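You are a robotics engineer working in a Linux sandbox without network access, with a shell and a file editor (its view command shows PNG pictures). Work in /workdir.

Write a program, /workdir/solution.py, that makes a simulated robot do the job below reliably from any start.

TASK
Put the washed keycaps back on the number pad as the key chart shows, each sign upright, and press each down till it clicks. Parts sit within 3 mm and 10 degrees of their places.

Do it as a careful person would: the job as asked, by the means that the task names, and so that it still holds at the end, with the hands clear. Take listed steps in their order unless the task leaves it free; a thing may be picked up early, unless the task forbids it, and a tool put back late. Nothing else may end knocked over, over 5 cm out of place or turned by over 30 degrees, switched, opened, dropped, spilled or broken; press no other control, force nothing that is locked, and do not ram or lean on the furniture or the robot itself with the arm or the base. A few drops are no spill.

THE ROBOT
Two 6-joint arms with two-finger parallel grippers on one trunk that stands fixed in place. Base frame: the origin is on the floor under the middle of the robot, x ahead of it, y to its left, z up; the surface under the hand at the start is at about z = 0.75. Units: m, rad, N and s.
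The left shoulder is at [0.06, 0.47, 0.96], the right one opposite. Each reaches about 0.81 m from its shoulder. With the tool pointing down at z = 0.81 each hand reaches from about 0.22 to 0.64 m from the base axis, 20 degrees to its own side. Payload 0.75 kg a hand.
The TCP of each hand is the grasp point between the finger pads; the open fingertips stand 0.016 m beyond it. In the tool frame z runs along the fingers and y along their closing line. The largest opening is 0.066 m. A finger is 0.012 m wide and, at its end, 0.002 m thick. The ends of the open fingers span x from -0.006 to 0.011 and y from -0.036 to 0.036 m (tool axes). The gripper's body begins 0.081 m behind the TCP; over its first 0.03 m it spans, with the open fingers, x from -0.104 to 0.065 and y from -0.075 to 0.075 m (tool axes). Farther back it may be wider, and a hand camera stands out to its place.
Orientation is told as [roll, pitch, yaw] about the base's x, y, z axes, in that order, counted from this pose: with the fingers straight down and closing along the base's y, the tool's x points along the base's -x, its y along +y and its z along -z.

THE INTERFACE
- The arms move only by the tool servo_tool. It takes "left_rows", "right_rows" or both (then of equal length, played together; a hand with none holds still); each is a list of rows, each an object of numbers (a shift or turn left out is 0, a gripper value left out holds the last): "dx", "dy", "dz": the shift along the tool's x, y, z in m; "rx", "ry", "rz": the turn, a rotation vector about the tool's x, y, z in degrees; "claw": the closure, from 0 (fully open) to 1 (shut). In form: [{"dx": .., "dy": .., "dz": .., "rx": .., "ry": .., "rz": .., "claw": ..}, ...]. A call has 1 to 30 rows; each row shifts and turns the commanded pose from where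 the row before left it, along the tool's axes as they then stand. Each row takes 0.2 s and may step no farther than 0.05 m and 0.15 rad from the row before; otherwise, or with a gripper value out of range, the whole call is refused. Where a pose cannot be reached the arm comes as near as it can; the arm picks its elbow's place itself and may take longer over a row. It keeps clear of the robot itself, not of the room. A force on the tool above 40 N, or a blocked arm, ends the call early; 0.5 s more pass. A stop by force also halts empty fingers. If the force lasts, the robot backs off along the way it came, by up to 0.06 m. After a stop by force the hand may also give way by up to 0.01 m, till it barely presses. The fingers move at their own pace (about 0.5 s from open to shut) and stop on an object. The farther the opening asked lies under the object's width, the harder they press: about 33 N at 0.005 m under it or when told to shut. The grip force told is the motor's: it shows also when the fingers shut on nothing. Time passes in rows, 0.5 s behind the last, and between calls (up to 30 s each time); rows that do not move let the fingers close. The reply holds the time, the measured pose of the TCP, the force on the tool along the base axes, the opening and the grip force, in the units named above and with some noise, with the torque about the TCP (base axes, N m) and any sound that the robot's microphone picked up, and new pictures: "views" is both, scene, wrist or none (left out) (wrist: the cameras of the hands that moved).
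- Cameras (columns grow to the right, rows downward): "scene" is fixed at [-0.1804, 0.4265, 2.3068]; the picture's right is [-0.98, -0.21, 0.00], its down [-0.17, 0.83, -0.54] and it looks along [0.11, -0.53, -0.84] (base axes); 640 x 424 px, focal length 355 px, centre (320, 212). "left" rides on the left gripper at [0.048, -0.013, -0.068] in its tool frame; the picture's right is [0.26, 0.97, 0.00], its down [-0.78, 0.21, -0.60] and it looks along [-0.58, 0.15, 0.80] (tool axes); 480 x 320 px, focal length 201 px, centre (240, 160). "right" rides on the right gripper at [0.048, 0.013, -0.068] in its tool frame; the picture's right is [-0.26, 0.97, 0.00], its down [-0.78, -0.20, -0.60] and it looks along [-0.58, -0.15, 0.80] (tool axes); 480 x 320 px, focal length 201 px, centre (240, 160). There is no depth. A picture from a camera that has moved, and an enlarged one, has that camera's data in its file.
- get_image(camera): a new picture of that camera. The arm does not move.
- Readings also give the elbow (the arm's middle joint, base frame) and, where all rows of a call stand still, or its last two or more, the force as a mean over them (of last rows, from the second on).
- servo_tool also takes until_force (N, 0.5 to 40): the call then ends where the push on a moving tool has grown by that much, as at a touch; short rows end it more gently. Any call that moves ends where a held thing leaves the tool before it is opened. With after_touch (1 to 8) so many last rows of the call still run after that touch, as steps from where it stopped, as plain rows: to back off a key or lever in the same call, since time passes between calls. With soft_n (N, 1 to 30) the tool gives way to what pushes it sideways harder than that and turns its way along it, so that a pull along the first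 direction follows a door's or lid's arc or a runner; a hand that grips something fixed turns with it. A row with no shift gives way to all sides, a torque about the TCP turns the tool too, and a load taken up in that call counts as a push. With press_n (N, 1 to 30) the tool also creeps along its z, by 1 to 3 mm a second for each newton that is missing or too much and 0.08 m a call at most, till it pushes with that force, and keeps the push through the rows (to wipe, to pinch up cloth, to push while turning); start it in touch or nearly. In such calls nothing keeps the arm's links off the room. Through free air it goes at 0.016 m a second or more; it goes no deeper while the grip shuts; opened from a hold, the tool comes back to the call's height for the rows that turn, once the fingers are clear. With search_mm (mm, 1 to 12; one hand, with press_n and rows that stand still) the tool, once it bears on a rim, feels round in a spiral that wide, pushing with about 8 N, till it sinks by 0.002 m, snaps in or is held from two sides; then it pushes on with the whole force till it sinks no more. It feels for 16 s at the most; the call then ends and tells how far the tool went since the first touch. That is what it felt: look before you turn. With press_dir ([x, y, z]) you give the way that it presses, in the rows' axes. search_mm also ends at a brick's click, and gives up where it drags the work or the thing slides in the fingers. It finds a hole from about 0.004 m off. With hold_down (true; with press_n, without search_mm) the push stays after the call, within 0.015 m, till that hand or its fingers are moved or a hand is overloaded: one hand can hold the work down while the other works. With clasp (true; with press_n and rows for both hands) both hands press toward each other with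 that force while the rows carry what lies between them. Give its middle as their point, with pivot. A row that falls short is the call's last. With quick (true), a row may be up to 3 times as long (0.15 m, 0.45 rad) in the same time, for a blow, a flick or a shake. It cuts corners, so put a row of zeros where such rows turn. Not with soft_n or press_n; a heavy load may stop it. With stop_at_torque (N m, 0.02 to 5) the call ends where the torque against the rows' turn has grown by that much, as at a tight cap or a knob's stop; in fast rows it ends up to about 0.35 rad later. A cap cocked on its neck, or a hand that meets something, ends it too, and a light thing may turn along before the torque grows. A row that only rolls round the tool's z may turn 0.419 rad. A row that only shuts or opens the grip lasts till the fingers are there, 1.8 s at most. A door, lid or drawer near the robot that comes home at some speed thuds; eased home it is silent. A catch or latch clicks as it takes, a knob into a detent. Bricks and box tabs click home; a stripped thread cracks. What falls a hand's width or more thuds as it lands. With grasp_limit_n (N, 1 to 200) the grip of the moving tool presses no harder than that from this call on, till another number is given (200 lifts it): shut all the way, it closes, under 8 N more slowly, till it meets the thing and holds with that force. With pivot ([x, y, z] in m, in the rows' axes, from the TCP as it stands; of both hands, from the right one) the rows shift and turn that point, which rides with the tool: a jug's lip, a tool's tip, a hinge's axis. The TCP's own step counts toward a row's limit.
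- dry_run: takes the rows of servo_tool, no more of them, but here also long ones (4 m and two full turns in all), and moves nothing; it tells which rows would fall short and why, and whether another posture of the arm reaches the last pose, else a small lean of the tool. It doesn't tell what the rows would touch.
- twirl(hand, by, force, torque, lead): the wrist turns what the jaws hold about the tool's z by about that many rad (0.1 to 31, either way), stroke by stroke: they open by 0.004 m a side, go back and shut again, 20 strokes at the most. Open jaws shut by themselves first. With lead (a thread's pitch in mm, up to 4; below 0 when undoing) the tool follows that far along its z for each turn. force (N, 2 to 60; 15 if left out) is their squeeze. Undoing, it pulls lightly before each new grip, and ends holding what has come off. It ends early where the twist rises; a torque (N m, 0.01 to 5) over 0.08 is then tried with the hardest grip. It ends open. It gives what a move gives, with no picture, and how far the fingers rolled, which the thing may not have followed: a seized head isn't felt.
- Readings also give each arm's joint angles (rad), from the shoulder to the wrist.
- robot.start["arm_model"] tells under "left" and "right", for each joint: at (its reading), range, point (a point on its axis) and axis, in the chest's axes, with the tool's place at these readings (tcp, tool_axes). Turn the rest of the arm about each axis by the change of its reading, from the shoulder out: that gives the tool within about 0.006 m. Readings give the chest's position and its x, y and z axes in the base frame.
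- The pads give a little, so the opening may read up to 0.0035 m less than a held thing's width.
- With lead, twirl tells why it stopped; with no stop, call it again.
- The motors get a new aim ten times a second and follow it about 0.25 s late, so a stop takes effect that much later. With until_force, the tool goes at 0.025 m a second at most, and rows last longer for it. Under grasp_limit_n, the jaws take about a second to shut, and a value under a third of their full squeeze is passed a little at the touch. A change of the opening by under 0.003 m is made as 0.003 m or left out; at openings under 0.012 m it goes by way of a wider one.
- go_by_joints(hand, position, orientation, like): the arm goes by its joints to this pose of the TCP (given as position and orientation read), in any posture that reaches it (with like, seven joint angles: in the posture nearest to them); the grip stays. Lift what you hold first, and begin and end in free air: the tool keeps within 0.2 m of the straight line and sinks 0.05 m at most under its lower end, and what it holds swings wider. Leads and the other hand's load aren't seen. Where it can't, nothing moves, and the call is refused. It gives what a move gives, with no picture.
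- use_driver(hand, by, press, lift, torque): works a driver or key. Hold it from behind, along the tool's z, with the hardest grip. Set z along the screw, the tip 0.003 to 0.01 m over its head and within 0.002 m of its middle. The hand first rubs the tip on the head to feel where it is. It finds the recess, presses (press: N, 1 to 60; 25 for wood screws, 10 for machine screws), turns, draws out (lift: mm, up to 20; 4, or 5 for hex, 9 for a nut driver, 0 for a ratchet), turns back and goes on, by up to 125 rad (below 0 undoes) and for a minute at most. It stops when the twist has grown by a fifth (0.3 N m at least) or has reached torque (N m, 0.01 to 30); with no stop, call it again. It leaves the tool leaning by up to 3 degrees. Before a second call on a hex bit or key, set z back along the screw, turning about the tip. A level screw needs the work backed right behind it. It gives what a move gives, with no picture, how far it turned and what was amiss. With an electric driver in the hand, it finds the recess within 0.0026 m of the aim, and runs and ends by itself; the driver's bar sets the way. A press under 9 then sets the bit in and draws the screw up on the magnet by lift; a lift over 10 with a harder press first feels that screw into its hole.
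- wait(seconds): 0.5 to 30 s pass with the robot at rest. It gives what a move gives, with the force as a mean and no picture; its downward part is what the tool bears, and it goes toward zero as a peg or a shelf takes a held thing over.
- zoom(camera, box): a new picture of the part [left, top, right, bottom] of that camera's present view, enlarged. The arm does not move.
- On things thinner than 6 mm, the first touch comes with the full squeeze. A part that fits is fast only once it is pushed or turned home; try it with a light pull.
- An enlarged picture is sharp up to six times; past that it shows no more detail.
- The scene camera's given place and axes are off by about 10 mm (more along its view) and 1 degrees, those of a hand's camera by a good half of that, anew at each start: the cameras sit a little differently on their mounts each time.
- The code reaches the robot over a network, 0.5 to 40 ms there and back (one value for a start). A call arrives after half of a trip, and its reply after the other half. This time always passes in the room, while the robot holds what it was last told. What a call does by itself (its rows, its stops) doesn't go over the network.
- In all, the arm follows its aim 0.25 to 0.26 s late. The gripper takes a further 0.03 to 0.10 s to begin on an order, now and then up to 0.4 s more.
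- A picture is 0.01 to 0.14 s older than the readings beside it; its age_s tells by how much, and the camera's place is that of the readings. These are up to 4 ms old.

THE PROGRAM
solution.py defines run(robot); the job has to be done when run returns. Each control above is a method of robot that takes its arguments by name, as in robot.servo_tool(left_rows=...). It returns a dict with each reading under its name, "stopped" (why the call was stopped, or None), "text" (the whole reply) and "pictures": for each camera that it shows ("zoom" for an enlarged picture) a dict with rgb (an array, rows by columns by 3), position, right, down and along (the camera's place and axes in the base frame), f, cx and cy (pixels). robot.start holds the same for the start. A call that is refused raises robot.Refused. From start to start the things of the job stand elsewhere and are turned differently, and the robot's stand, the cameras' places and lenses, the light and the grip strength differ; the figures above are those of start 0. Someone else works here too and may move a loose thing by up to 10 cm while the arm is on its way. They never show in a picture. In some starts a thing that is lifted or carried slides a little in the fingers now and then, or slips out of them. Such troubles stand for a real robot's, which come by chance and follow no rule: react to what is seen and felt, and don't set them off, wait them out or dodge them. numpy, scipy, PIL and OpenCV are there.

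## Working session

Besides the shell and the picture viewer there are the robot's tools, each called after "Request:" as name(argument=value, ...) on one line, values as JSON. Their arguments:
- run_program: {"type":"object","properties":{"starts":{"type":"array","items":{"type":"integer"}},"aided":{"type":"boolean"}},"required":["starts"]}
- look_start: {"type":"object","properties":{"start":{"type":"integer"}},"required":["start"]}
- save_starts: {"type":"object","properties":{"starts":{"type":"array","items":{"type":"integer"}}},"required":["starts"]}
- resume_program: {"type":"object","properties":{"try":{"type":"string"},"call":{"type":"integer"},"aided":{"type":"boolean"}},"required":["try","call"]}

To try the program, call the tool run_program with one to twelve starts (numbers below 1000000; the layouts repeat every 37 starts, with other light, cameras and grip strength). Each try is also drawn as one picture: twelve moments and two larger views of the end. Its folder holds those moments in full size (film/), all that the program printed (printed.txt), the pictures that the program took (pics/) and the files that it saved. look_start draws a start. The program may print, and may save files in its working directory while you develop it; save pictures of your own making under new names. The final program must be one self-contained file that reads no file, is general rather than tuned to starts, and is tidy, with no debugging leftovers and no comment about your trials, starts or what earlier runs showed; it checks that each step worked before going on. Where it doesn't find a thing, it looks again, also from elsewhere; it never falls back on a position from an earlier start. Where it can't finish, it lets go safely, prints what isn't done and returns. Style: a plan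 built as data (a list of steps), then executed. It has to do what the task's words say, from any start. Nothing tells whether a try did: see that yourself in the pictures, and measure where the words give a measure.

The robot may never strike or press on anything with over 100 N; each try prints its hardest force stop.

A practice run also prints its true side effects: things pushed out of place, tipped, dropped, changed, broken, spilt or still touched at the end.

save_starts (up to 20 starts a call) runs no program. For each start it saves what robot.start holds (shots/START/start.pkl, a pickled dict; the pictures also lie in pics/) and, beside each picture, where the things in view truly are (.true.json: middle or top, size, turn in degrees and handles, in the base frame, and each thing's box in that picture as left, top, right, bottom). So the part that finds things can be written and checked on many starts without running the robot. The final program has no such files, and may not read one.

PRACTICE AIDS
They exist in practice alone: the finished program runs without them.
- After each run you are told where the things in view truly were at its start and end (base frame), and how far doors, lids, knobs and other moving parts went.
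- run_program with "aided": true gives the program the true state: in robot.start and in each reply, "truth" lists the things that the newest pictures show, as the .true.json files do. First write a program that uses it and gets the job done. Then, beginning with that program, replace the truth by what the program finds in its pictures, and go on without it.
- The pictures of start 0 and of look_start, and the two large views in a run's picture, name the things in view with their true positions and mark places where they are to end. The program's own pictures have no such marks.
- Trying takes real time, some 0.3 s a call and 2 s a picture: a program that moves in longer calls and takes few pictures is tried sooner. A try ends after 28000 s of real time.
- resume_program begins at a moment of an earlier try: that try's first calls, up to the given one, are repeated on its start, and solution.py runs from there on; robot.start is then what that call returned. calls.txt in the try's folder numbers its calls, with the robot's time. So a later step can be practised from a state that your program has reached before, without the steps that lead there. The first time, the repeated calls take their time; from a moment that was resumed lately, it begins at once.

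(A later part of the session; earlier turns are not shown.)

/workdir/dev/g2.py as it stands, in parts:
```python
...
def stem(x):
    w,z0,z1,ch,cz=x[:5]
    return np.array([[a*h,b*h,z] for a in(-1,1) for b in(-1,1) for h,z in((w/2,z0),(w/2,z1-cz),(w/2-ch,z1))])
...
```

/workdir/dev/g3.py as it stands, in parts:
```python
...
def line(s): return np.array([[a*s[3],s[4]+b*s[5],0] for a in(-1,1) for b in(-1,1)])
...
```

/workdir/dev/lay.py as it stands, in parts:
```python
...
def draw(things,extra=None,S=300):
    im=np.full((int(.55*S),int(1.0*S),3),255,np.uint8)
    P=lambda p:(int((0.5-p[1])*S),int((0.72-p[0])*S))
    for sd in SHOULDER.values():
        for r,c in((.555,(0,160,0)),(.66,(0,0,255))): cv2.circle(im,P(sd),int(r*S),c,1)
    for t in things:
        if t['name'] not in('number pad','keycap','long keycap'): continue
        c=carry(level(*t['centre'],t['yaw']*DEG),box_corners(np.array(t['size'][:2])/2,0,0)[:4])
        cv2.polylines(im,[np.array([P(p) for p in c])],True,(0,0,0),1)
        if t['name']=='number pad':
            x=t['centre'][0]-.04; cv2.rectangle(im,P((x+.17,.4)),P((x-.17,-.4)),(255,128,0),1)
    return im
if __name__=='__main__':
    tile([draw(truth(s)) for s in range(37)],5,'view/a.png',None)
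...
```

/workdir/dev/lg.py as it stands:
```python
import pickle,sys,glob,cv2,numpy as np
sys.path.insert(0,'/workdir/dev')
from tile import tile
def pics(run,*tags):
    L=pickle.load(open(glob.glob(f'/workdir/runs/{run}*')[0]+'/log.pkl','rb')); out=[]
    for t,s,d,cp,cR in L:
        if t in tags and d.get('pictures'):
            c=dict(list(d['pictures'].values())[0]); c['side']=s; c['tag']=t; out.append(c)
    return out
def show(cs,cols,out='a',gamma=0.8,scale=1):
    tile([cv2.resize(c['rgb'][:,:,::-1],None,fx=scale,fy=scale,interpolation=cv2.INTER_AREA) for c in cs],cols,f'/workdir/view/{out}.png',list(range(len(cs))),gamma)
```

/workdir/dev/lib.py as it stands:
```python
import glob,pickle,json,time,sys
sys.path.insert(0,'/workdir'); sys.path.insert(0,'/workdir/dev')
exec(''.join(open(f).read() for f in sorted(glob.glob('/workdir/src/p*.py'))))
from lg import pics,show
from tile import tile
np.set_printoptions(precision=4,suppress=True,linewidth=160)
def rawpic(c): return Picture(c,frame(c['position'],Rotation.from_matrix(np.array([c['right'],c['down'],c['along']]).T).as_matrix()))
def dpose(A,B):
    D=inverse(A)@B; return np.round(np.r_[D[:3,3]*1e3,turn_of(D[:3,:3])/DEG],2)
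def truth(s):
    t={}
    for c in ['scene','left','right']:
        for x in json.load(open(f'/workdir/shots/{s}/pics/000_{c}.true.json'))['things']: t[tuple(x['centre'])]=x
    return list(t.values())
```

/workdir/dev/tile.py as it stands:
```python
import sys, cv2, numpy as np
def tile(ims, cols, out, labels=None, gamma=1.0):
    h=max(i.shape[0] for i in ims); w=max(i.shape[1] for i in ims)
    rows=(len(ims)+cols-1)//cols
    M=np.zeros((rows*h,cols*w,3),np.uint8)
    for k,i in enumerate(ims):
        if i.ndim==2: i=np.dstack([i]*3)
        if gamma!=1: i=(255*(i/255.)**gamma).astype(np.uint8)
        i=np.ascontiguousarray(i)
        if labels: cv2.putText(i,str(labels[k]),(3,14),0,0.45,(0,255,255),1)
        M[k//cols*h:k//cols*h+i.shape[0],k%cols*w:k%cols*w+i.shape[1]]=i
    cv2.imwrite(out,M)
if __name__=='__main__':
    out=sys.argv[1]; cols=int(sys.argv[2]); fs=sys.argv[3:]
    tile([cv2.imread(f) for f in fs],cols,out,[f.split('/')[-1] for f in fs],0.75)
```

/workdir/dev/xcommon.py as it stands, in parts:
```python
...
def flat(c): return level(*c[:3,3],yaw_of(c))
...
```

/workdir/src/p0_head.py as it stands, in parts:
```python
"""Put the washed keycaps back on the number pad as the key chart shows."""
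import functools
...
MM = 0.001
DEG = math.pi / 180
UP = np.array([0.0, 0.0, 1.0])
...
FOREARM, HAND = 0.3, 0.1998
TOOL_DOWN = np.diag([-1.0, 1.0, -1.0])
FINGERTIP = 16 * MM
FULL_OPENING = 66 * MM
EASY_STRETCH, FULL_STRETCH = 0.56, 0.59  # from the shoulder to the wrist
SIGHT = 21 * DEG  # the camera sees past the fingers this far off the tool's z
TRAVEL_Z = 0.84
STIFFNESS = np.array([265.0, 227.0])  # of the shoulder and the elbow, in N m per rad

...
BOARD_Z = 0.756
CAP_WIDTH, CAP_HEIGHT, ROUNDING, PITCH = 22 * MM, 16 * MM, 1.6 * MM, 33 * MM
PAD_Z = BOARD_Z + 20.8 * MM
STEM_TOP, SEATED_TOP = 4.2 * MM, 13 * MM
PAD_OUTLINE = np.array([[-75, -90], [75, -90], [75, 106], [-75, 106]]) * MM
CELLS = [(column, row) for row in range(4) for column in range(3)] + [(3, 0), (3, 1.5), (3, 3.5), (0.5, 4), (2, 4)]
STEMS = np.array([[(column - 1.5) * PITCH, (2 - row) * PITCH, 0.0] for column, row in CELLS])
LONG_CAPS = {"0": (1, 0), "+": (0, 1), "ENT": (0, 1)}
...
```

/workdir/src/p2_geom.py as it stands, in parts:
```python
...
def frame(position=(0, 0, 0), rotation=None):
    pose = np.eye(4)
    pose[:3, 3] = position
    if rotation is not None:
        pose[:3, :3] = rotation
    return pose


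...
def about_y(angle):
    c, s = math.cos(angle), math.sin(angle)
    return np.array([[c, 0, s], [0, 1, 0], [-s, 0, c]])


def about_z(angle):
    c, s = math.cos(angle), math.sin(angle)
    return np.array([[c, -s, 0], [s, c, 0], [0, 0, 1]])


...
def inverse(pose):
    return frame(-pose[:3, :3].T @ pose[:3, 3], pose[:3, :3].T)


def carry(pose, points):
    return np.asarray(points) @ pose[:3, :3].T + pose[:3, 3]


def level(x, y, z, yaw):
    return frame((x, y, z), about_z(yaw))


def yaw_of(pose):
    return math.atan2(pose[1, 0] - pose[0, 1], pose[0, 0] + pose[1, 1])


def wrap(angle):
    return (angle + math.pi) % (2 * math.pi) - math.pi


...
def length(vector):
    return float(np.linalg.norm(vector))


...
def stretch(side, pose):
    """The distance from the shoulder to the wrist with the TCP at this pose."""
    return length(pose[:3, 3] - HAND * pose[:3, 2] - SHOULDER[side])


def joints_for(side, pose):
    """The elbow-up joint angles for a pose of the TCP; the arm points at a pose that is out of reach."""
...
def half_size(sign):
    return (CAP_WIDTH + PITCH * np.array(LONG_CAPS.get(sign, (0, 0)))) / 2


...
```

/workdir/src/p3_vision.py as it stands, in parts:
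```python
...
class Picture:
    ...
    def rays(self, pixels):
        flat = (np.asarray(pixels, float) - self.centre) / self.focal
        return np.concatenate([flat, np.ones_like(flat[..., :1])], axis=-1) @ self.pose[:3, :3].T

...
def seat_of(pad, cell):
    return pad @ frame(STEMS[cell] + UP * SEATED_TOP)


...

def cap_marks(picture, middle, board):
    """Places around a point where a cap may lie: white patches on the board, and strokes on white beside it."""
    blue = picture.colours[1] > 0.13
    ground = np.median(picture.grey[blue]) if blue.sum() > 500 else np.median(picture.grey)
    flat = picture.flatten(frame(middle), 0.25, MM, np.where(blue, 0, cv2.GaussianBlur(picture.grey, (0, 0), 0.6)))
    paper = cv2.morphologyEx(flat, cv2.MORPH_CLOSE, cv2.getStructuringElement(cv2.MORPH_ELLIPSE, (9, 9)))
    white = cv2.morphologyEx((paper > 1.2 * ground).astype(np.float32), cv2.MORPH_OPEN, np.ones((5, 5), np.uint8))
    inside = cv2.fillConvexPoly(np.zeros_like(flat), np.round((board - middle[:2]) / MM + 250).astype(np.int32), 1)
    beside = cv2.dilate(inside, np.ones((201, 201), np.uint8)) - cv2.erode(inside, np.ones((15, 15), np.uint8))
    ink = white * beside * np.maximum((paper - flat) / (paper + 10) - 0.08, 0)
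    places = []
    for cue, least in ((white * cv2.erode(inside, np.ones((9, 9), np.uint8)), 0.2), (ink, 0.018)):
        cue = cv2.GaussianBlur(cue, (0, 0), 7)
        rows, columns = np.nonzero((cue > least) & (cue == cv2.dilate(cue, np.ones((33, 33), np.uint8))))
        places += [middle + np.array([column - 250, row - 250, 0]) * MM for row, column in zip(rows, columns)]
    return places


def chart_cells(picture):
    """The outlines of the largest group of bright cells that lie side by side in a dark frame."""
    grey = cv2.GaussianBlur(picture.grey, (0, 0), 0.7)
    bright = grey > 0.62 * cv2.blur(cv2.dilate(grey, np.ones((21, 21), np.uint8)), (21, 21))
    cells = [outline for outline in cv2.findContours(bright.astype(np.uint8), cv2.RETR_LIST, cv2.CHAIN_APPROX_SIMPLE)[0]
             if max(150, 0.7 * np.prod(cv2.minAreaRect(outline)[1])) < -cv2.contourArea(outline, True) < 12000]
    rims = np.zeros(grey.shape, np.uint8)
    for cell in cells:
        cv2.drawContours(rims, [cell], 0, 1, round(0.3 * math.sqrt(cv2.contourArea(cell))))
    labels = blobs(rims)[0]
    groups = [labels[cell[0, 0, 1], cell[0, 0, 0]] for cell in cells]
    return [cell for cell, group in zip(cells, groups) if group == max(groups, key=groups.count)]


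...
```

View /workdir/view/a.png

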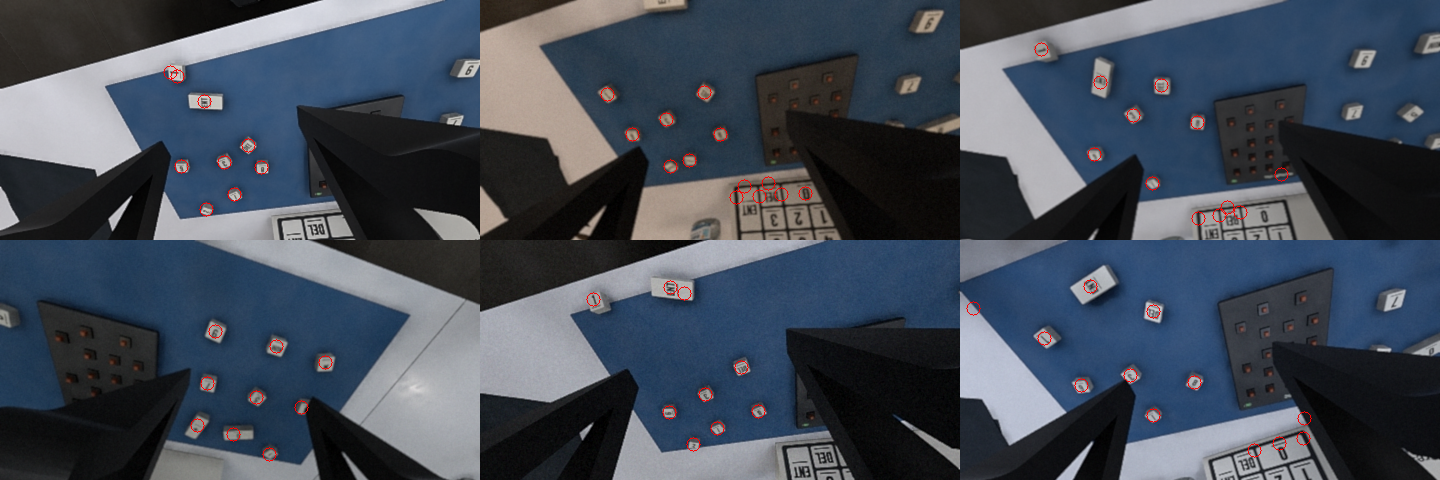

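```bash
cd /workdir; cat > src/p5_desk.py <<'E'


# ---------------------------------------------------------------- what lies where, and how to get at it

def grip_on(quarter, tilt=0.0):
    """The tool's pose in the frame of a thing's top: turned by quarters, and leaning about its closing line."""
    rotation = about_z(quarter * math.pi / 2) @ TOOL_DOWN @ about_y(-tilt)
    return frame((0, 0, 4 * MM - GRIP_DEPTH), rotation) @ frame((0, 0, 4 * MM - FINGERTIP))


GRIPS = [((tilt / 22) ** 2, grip_on(quarter, tilt * DEG)) for tilt in (0, 10, 18, 25, 31, 37, 43) for quarter in range(4)]


def width_in(sign, grip):
    return float(2 * half_size(sign) @ np.abs(grip[:2, 1]))


def opening_for(sign, grip, play):
    return min(width_in(sign, grip) + 2 * play, FULL_OPENING)


def outside(points, pose, half):
    """How far points lie outside a rectangle as seen from above; below zero inside it."""
    beyond = np.abs(carry(inverse(pose), points)[..., :2]) - half
    return np.linalg.norm(np.maximum(beyond, 0), axis=-1) + np.minimum(beyond.max(axis=-1), 0)


def room_at(points, rectangles):
    return np.min([outside(points, *rectangle) for rectangle in rectangles], axis=0)


def outline_of(half):
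    return np.array([[a * half[0], b * half[1], 0] for a in (-1, 0, 1) for b in (-1, 0, 1)])


def body_of(pad):
    return flat(pad) @ frame(PAD_MIDDLE), PAD_HALF


def swept_by(start, goal):
    """The rectangles that the pad covers on its way."""
    spin = wrap(yaw_of(goal) - yaw_of(start))
    return [body_of(level(*(start[:3, 3] + share * (goal[:3, 3] - start[:3, 3])), yaw_of(start) + share * spin))
            for share in np.linspace(0, 1, 9)]


def stretch_cost(reach):
    return np.where(reach > FULL_STRETCH, np.inf, (np.maximum(reach - 0.53, 0) / 0.03) ** 2)


def upright_stretch(side, points):
    """The arm's stretch when it grips at these points from straight above."""
    return np.linalg.norm(points + UP * (HAND + FINGERTIP - GRIP_DEPTH) - SHOULDER[side], axis=-1)


class Desk:
    """What is known of the things, and the choices that follow from it."""

    def __init__(self):
        self.pad = self.home = None  # the pad's pose now and at first
        self.chart, self.chart_face = None, None  # the sign of each cell, and the chart's pose
        self.board = None  # its pose and half size
        self.caps = {}  # the pose of each loose cap
        self.seated = {}  # the sign on each filled cell
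        self.clicked = set()

    def others(self, sign):
        return [(pose, half_size(other)) for other, pose in self.caps.items() if other != sign] + [body_of(self.pad)]

    def top_of(self, pad, cell):
        """The pose of the top of a cell's cap, or else of its stem."""
        return seat_of(pad, cell) if cell in self.seated else pad @ frame(STEMS[cell] + UP * STEM_TOP)

    def strain(self, side, pose):
        """How hard a pose is for an arm: zero if easy, infinite if out of reach or too near the chart."""
        roll = abs(joints_for(side, pose)[5])
        if roll > 2.85 or carry(inverse(self.chart_face) @ pose, HAND_BODY)[:, 2].min() < 15 * MM:
            return math.inf
        return float(stretch_cost(stretch(side, pose))) + 0.05 * roll

    def grip_cost(self, side, sign, cap, grip):
        half = opening_for(sign, grip, PICK_PLAY) / 2
        fingers = [(x * MM, hand * (half + y * MM), FINGERTIP - z * MM)
                   for x in (-6, 2, 10) for hand in (-1, 1) for y in (0, 4) for z in (0, 10)]
        room = room_at(carry(cap @ grip, fingers), self.others(sign)).min()
        cramped = math.inf if room < MM else (max(10 * MM - room, 0) / (3 * MM)) ** 2
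        return self.strain(side, cap @ grip) + cramped + 3 * (width_in(sign, grip) > 30 * MM)

    def seating_grip(self, side, sign, cap, pad):
        """The upright grip with which an arm can bring a cap from there to its stem, or None."""
        seat = flat(seat_of(pad, self.chart.index(sign)))
        costs = [(self.grip_cost(side, sign, cap, grip) + self.strain(side, seat @ grip), grip)
                 for _, grip in GRIPS[:4] if width_in(sign, grip) < 30 * MM]
        cost, grip = min(costs, key=lambda pair: pair[0])
        return grip if cost < 10 and stretch(side, cap @ grip) < EASY_STRETCH + 15 * MM else None

    def free_spots(self):
        """Places all over the board, at the height of a cap's top."""
        pose, half = self.board
        x, y = np.meshgrid(*[np.arange(-size, size, 12 * MM) for size in half])
        return carry(pose, np.column_stack([x.ravel(), y.ravel(), np.full(x.size, CAP_HEIGHT)]))

    def way_to_shift(self, sign, worker, goal):
        """The arm, grip and new pose that get a cap off the pad's way to its goal and into the worker's reach.

        Where there is no room for that, any pose off that way will do. Gives None if there is none.
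        """
        cap, spots = self.caps[sign], self.free_spots()
        ways = sorted(((lean + self.grip_cost(side, sign, cap, grip), side, grip)
                       for side in SHOULDER for lean, grip in GRIPS), key=lambda way: way[0])
        blocks = self.others(sign) + swept_by(self.pad, goal)
        onward = np.minimum(stretch_cost(upright_stretch(worker, spots) + 18 * MM), 30)
        onward += 2 * np.linalg.norm(spots - cap[:3, 3], axis=1)
        choices = []
        for yaw in np.arange(0, 360, 30) * DEG:
            outlines = spots[:, None] + carry(level(0, 0, 0, yaw), outline_of(half_size(sign)))
            room, rim = room_at(outlines, blocks).min(axis=1), -outside(outlines, *self.board).max(axis=1)
            cramped = np.where((room < 22 * MM) | (rim < 3 * MM), np.inf, (np.maximum(36 * MM - room, 0) / (7 * MM)) ** 2
                               + (np.maximum(15 * MM - rim, 0) / (8 * MM)) ** 2)
            for cost, side, grip in ways[:14]:
                wrists = spots + carry(level(0, 0, 0, yaw) @ grip, (0, 0, -HAND))
                costs = cost + onward + cramped + stretch_cost(np.linalg.norm(wrists - SHOULDER[side], axis=1))
                best = int(np.argmin(costs))
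                spot = level(*spots[best], yaw)
                costs = costs[best] + 0.1 * self.strain(side, spot @ grip) + 0.1 * abs(wrap(yaw - yaw_of(cap)))
                choices.append((costs, side, grip, spot))
        cost, *way = min(choices, key=lambda choice: choice[0])
        return way if cost < math.inf else None

    def in_the_way(self, goal):
        """The loose caps that the pad would touch on its way, or leave too little room to grip."""
        swept = swept_by(self.pad, goal)
        outlines = {sign: carry(pose, outline_of(half_size(sign))) for sign, pose in self.caps.items()}
        return [sign for sign, outline in outlines.items() if room_at(outline, swept).min() < 18 * MM]

    def handle(self, side, goal):
        """The cost, the cell and the grip by which an arm best slides the pad to a pose."""
        choices = []
        for cell in range(len(CELLS)):
            tops = [flat(self.top_of(pad, cell)) for pad in (self.pad, goal)]
            for lean, grip in GRIPS[:20]:
                if max(stretch(side, top @ grip) for top in tops) < FULL_STRETCH:
                    wide = cell in self.seated and width_in(self.seated[cell], grip) > 30 * MM
                    cost = 2 * lean + 2 * wide + length(STEMS[cell] - PAD_MIDDLE) / (40 * MM)
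                    choices.append((cost + sum(self.strain(side, top @ grip) for top in tops), cell, grip))
        return min(choices, key=lambda choice: choice[0], default=(math.inf, None, None))

    def workplace(self, side):
        """The cost and the pose of the best place for the pad where one arm reaches all its stems."""
        spots, choices = self.free_spots(), []
        helper = next(other for other in SHOULDER if other != side)
        shared = spots[(upright_stretch(side, spots) < 0.55) & (upright_stretch(helper, spots) < 0.62)
                       & (outside(spots, *self.board) < -20 * MM)]
        for x, y in itertools.product(np.arange(-18, 3) * 0.01, np.arange(-30, 31) * 0.01):
            goal = frame((x, y, 0)) @ flat(self.pad)
            reach = upright_stretch(side, carry(goal, STEMS + UP * SEATED_TOP)).max()
            overhang = outside(carry(body_of(goal)[0], outline_of(PAD_HALF)), *self.board).max()
            if 0.52 < reach < EASY_STRETCH + 10 * MM and overhang < 5 * MM:
                no_handover = not np.any(outside(shared, *body_of(goal)) > 50 * MM)
                choices.append((2 * stretch_cost(reach) + 15 * math.hypot(x, y) + len(self.in_the_way(goal))
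                                + (max(overhang + 10 * MM, 0) / (10 * MM)) ** 2 + 20 * no_handover, goal))
        cost, goal = min(choices, key=lambda choice: choice[0], default=(math.inf, self.pad))
        return cost + self.handle(side, goal)[0], goal
E
python3 - <<'E'
s=open('/workdir/src/p0_head.py').read()
s=s.replace("PAD_OUTLINE = np.array([[-75, -90], [75, -90], [75, 106], [-75, 106]]) * MM","PAD_MIDDLE, PAD_HALF = np.array([0, 8 * MM, 0]), np.array([75 * MM, 98 * MM])")
s=s.replace("TRAVEL_Z = 0.84\n","""TRAVEL_Z = 0.838
GRIP_DEPTH = 8 * MM  # of the fingertips below the top of what they grip
PICK_PLAY, PAD_PLAY = 8 * MM, 4 * MM  # between an open finger and a loose cap, or a seated one
HAND_BODY = np.array(list(itertools.product((-0.104, 0.065), (-0.075, 0.075), (-0.081, -0.111))))
""")
open('/workdir/src/p0_head.py','w').write(s)
s=open('/workdir/src/p2_geom.py').read()
s=s.replace("def wrap(angle)","def flat(pose):\n    return level(*pose[:3, 3], yaw_of(pose))\n\n\ndef wrap(angle)")
open('/workdir/src/p2_geom.py','w').write(s)
s=open('/workdir/src/p3_vision.py').read()
a=s.index('def cap_marks'); b=s.index('def chart_cells')
s=s[:a]+s[a:b].replace('flat = ','plan = ').replace('(flat, ','(plan, ').replace('like(flat)','like(plan)').replace('- flat)','- plan)')+s[b:]
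s=s.replace('''        flat = (np.asarray(pixels, float) - self.centre) / self.focal
        return np.concatenate([flat, np.ones_like(flat[..., :1])], axis=-1)''','''        slopes = (np.asarray(pixels, float) - self.centre) / self.focal
        return np.concatenate([slopes, np.ones_like(slopes[..., :1])], axis=-1)''')
open('/workdir/src/p3_vision.py','w').write(s)
E
cat > dev/plantest.py <<'E'
from lib import *
CH=['NUM','/','x','7','8','9','4','5','6','1','2','3','-','+','ENT','0','DEL']
def desk_of(s):
    T=truth(s); d=Desk(); p=[t for t in T if t['name']=='number pad'][0]
    d.pad=level(*p['centre'][:2],PAD_Z,p['yaw']*DEG)@frame(-PAD_MIDDLE); d.home=d.pad
    nx=min((.395,.445,.495,.545),key=lambda v:abs(v-p['centre'][0])); ny=min((-.11,-.06,-.01,.04,.09),key=lambda v:abs(v-p['centre'][1]))
    d.board=(level(nx-.04,ny,BOARD_Z,0),np.array([.167,.397])); d.chart=CH
    d.chart_face=frame((nx+.262,ny-.04,.867),about_z(6*DEG)@np.array([[0,.537,-.843],[-1,0,0],[0,.843,.537]]))
    sq=[c for c in CH if c not in LONG_CAPS]; lg=['+','ENT','0']
    for t in sorted(T,key=lambda t:(t['centre'][1]>p['centre'][1],t['centre'][1])):
        if t['name']=='keycap' and sq: d.caps[sq.pop()]=level(*t['centre'][:2],.772,t['yaw']*DEG)
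        if t['name']=='long keycap':
            n='ENT' if t['centre'][1]<p['centre'][1] else '+' if '+' in lg else '0'; lg.remove(n); d.caps[n]=level(*t['centre'][:2],.772,t['yaw']*DEG)
    for n in lg+sq:
        for x,y in [(.059,.231),(.056,.323),(-.036,.326),(-.123,.238),(-.034,.239),(-.12,-.325),(-.034,-.324),(.06,-.32),(-.12,-.235)]:
            c=level(nx+x,ny+y,.772,-71*DEG)
            if room_at(carry(c,outline_of(half_size(n))),d.others(n)).min()>.018: d.caps[n]=c; break
    return d
def tilt(g): return round(math.acos(-g[2,2])/DEG)
if __name__=='__main__':
  for s in range(37):
    d=desk_of(s); t0=time.time(); W={side:d.workplace(side) for side in SHOULDER}; side=min(W,key=lambda k:W[k][0]); goal=W[side][1]
    h=d.handle(side,goal); out=f"{s} n{len(d.caps)} {side[0]} {W['left'][0]:.0f}/{W['right'][0]:.0f} d={np.round((goal-d.pad)[:2,3]*100).astype(int)} r={upright_stretch(side,carry(goal,STEMS+UP*SEATED_TOP)).max():.3f} h{h[1]}/{tilt(h[2]) if h[1] is not None else None}"
    mt=ms=0;n1=n2=0
    def shift(n,goal):
        global mt,ms,out
        w=d.way_to_shift(n,side,goal)
        if w is None: out+=f' FAIL{n}'; return
        mt=max(mt,tilt(w[1])); ms=max(ms,stretch(w[0],d.caps[n]@w[1]),stretch(w[0],w[2]@w[1])); d.caps[n]=w[2]
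    for n in d.in_the_way(goal): shift(n,goal); n1+=1
    d.pad=goal
    for n in sorted(d.caps,key=lambda n:upright_stretch(side,d.caps[n][:3,3])):
        for i in range(3):
            if d.seating_grip(side,n,d.caps[n],d.pad) is not None: break
            shift(n,goal); n2+=1
        else: out+=f' STUCK{n}'
        del d.caps[n]; d.seated[CH.index(n)]=n
    h=d.handle(side,d.home)
    print(out,'clear',n1,'fetch',n2,'tilt',mt,f'{ms:.3f} back {h[1]}/{tilt(h[2]) if h[1] is not None else None} {time.time()-t0:.0f}s')
E
python3 dev/plantest.py
```

```text
0 n17 r 20/8 d=[-10 -12] r=0.559 h14/10 clear 1 fetch 9 tilt 31 0.561 back 14/10 3s
1 n16 r 20/8 d=[-10 -16] r=0.536 h14/10 clear 3 fetch 9 tilt 37 0.558 back 14/10 4s
2 n17 r 11/7 d=[-10 -12] r=0.555 h14/10 clear 1 fetch 9 tilt 18 0.543 back 14/10 4s
3 n17 l 7/22 d=[-10  13] r=0.536 h10/10 clear 3 fetch 9 tilt 31 0.554 back 10/10 4s
4 n16 r 11/7 d=[ -9 -11] r=0.561 h3/10 clear 1 fetch 9 tilt 18 0.528 back 3/10 4s
5 n17 r 11/8 d=[-10 -12] r=0.555 h14/10 clear 2 fetch 9 tilt 18 0.543 back 14/10 4s
6 n17 r 21/8 d=[-10 -16] r=0.536 h14/10 clear 3 fetch 10 tilt 37 0.558 back 14/10 5s
7 n17 r 15/10 d=[-10 -20] r=0.542 h14/18 clear 3 fetch 11 tilt 25 0.550 back 14/18 5s
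8 n16 l 2/5 d=[-9  4] r=0.535 h7/0 clear 0 fetch 7 tilt 0 0.485 back 7/0 2s
9 n17 r 14/5 d=[-10 -10] r=0.534 h11/10 clear 1 fetch 9 tilt 25 0.550 back 11/10 4s
10 n17 r 20/4 d=[-9 -6] r=0.535 h8/0 clear 1 fetch 9 tilt 31 0.556 back 8/0 4s
11 n17 r 6/4 d=[-8 -8] r=0.533 h8/10 clear 1 fetch 9 tilt 0 0.515 back 8/10 4s
12 n16 l 4/8 d=[-10   7] r=0.535 h7/10 clear 1 fetch 8 tilt 0 0.514 back 7/10 3s
13 n17 l 11/16 d=[-10  18] r=0.536 h15/10 clear 5 fetch 9 tilt 25 0.548 back 15/10 5s
14 n17 r 11/8 d=[ -9 -12] r=0.555 h13/10 clear 2 fetch 9 tilt 18 0.534 back 8/18 4s
15 n16 r 10/7 d=[-10 -12] r=0.555 h14/10 clear 1 fetch 9 tilt 18 0.543 back 14/10 4s
16 n16 l 7/12 d=[-10  12] r=0.534 h10/10 clear 3 fetch 8 tilt 10 0.538 back 10/10 4s
17 n17 r 11/3 d=[-7 -8] r=0.533 h8/0 clear 1 fetch 9 tilt 18 0.536 back 8/0 4s
18 n17 r 12/3 d=[-7 -8] r=0.533 h8/0 clear 1 fetch 10 tilt 18 0.536 back 8/0 4s
19 n17 l 7/21 d=[-10  13] r=0.536 h10/10 clear 3 fetch 8 tilt 31 0.564 back 10/10 4s
20 n16 r 12/8 d=[ -9 -16] r=0.535 h3/10 clear 3 fetch 9 tilt 18 0.533 back 3/10 5s
21 n16 r 6/6 d=[-10  -9] r=0.543 h11/10 clear 2 fetch 8 tilt 10 0.519 back 11/10 4s
22 n17 l 2/11 d=[-8  4] r=0.534 h7/0 clear 0 fetch 8 tilt 10 0.533 back 7/0 3s
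23 n16 r 11/2 d=[-9 -4] r=0.543 h8/0 clear 0 fetch 9 tilt 10 0.542 back 8/0 3s
24 n17 l 9/23 d=[-10  13] r=0.549 h2/10 clear 4 fetch 9 tilt 25 0.550 back 2/10 5s
25 n17 l 11/16 d=[-8 19] r=0.535 h9/10 clear 5 fetch 10 tilt 18 0.543 back 9/10 6s
26 n17 r 11/8 d=[-10 -12] r=0.555 h14/10 clear 2 fetch 9 tilt 18 0.543 back 14/10 4s
27 n17 r 10/8 d=[-10 -12] r=0.555 h14/10 clear 2 fetch 9 tilt 18 0.543 back 14/10 4s
28 n17 r 14/5 d=[-10 -10] r=0.534 h11/10 clear 1 fetch 10 tilt 25 0.550 back 11/10 4s
29 n17 l 11/15 d=[-10  18] r=0.536 h15/10 clear 5 fetch 9 tilt 25 0.548 back 15/10 5s
30 n17 r 20/3 d=[-10  -4] r=0.541 h8/0 clear 0 fetch 9 tilt 31 0.556 back 8/0 3s
31 n17 l 7/10 d=[-10  12] r=0.534 h10/10 clear 3 fetch 8 tilt 25 0.543 back 10/10 4s
32 n17 l 2/11 d=[-9  4] r=0.531 h7/0 clear 0 fetch 8 tilt 18 0.544 back 7/0 3s
33 n17 r 11/8 d=[-10 -11] r=0.562 h14/10 clear 1 fetch 10 tilt 18 0.533 back 14/10 4s
34 n17 l 5/6 d=[-10   7] r=0.535 h7/10 clear 2 fetch 8 tilt 0 0.524 back 7/10 4s
35 n17 l 11/17 d=[-10  18] r=0.536 h15/10 clear 5 fetch 9 tilt 18 0.548 back 15/10 5s
36 n16 r 14/11 d=[-10 -19] r=0.539 h14/10 clear 3 fetch 10 tilt 25 0.543 back 14/10 4s
```

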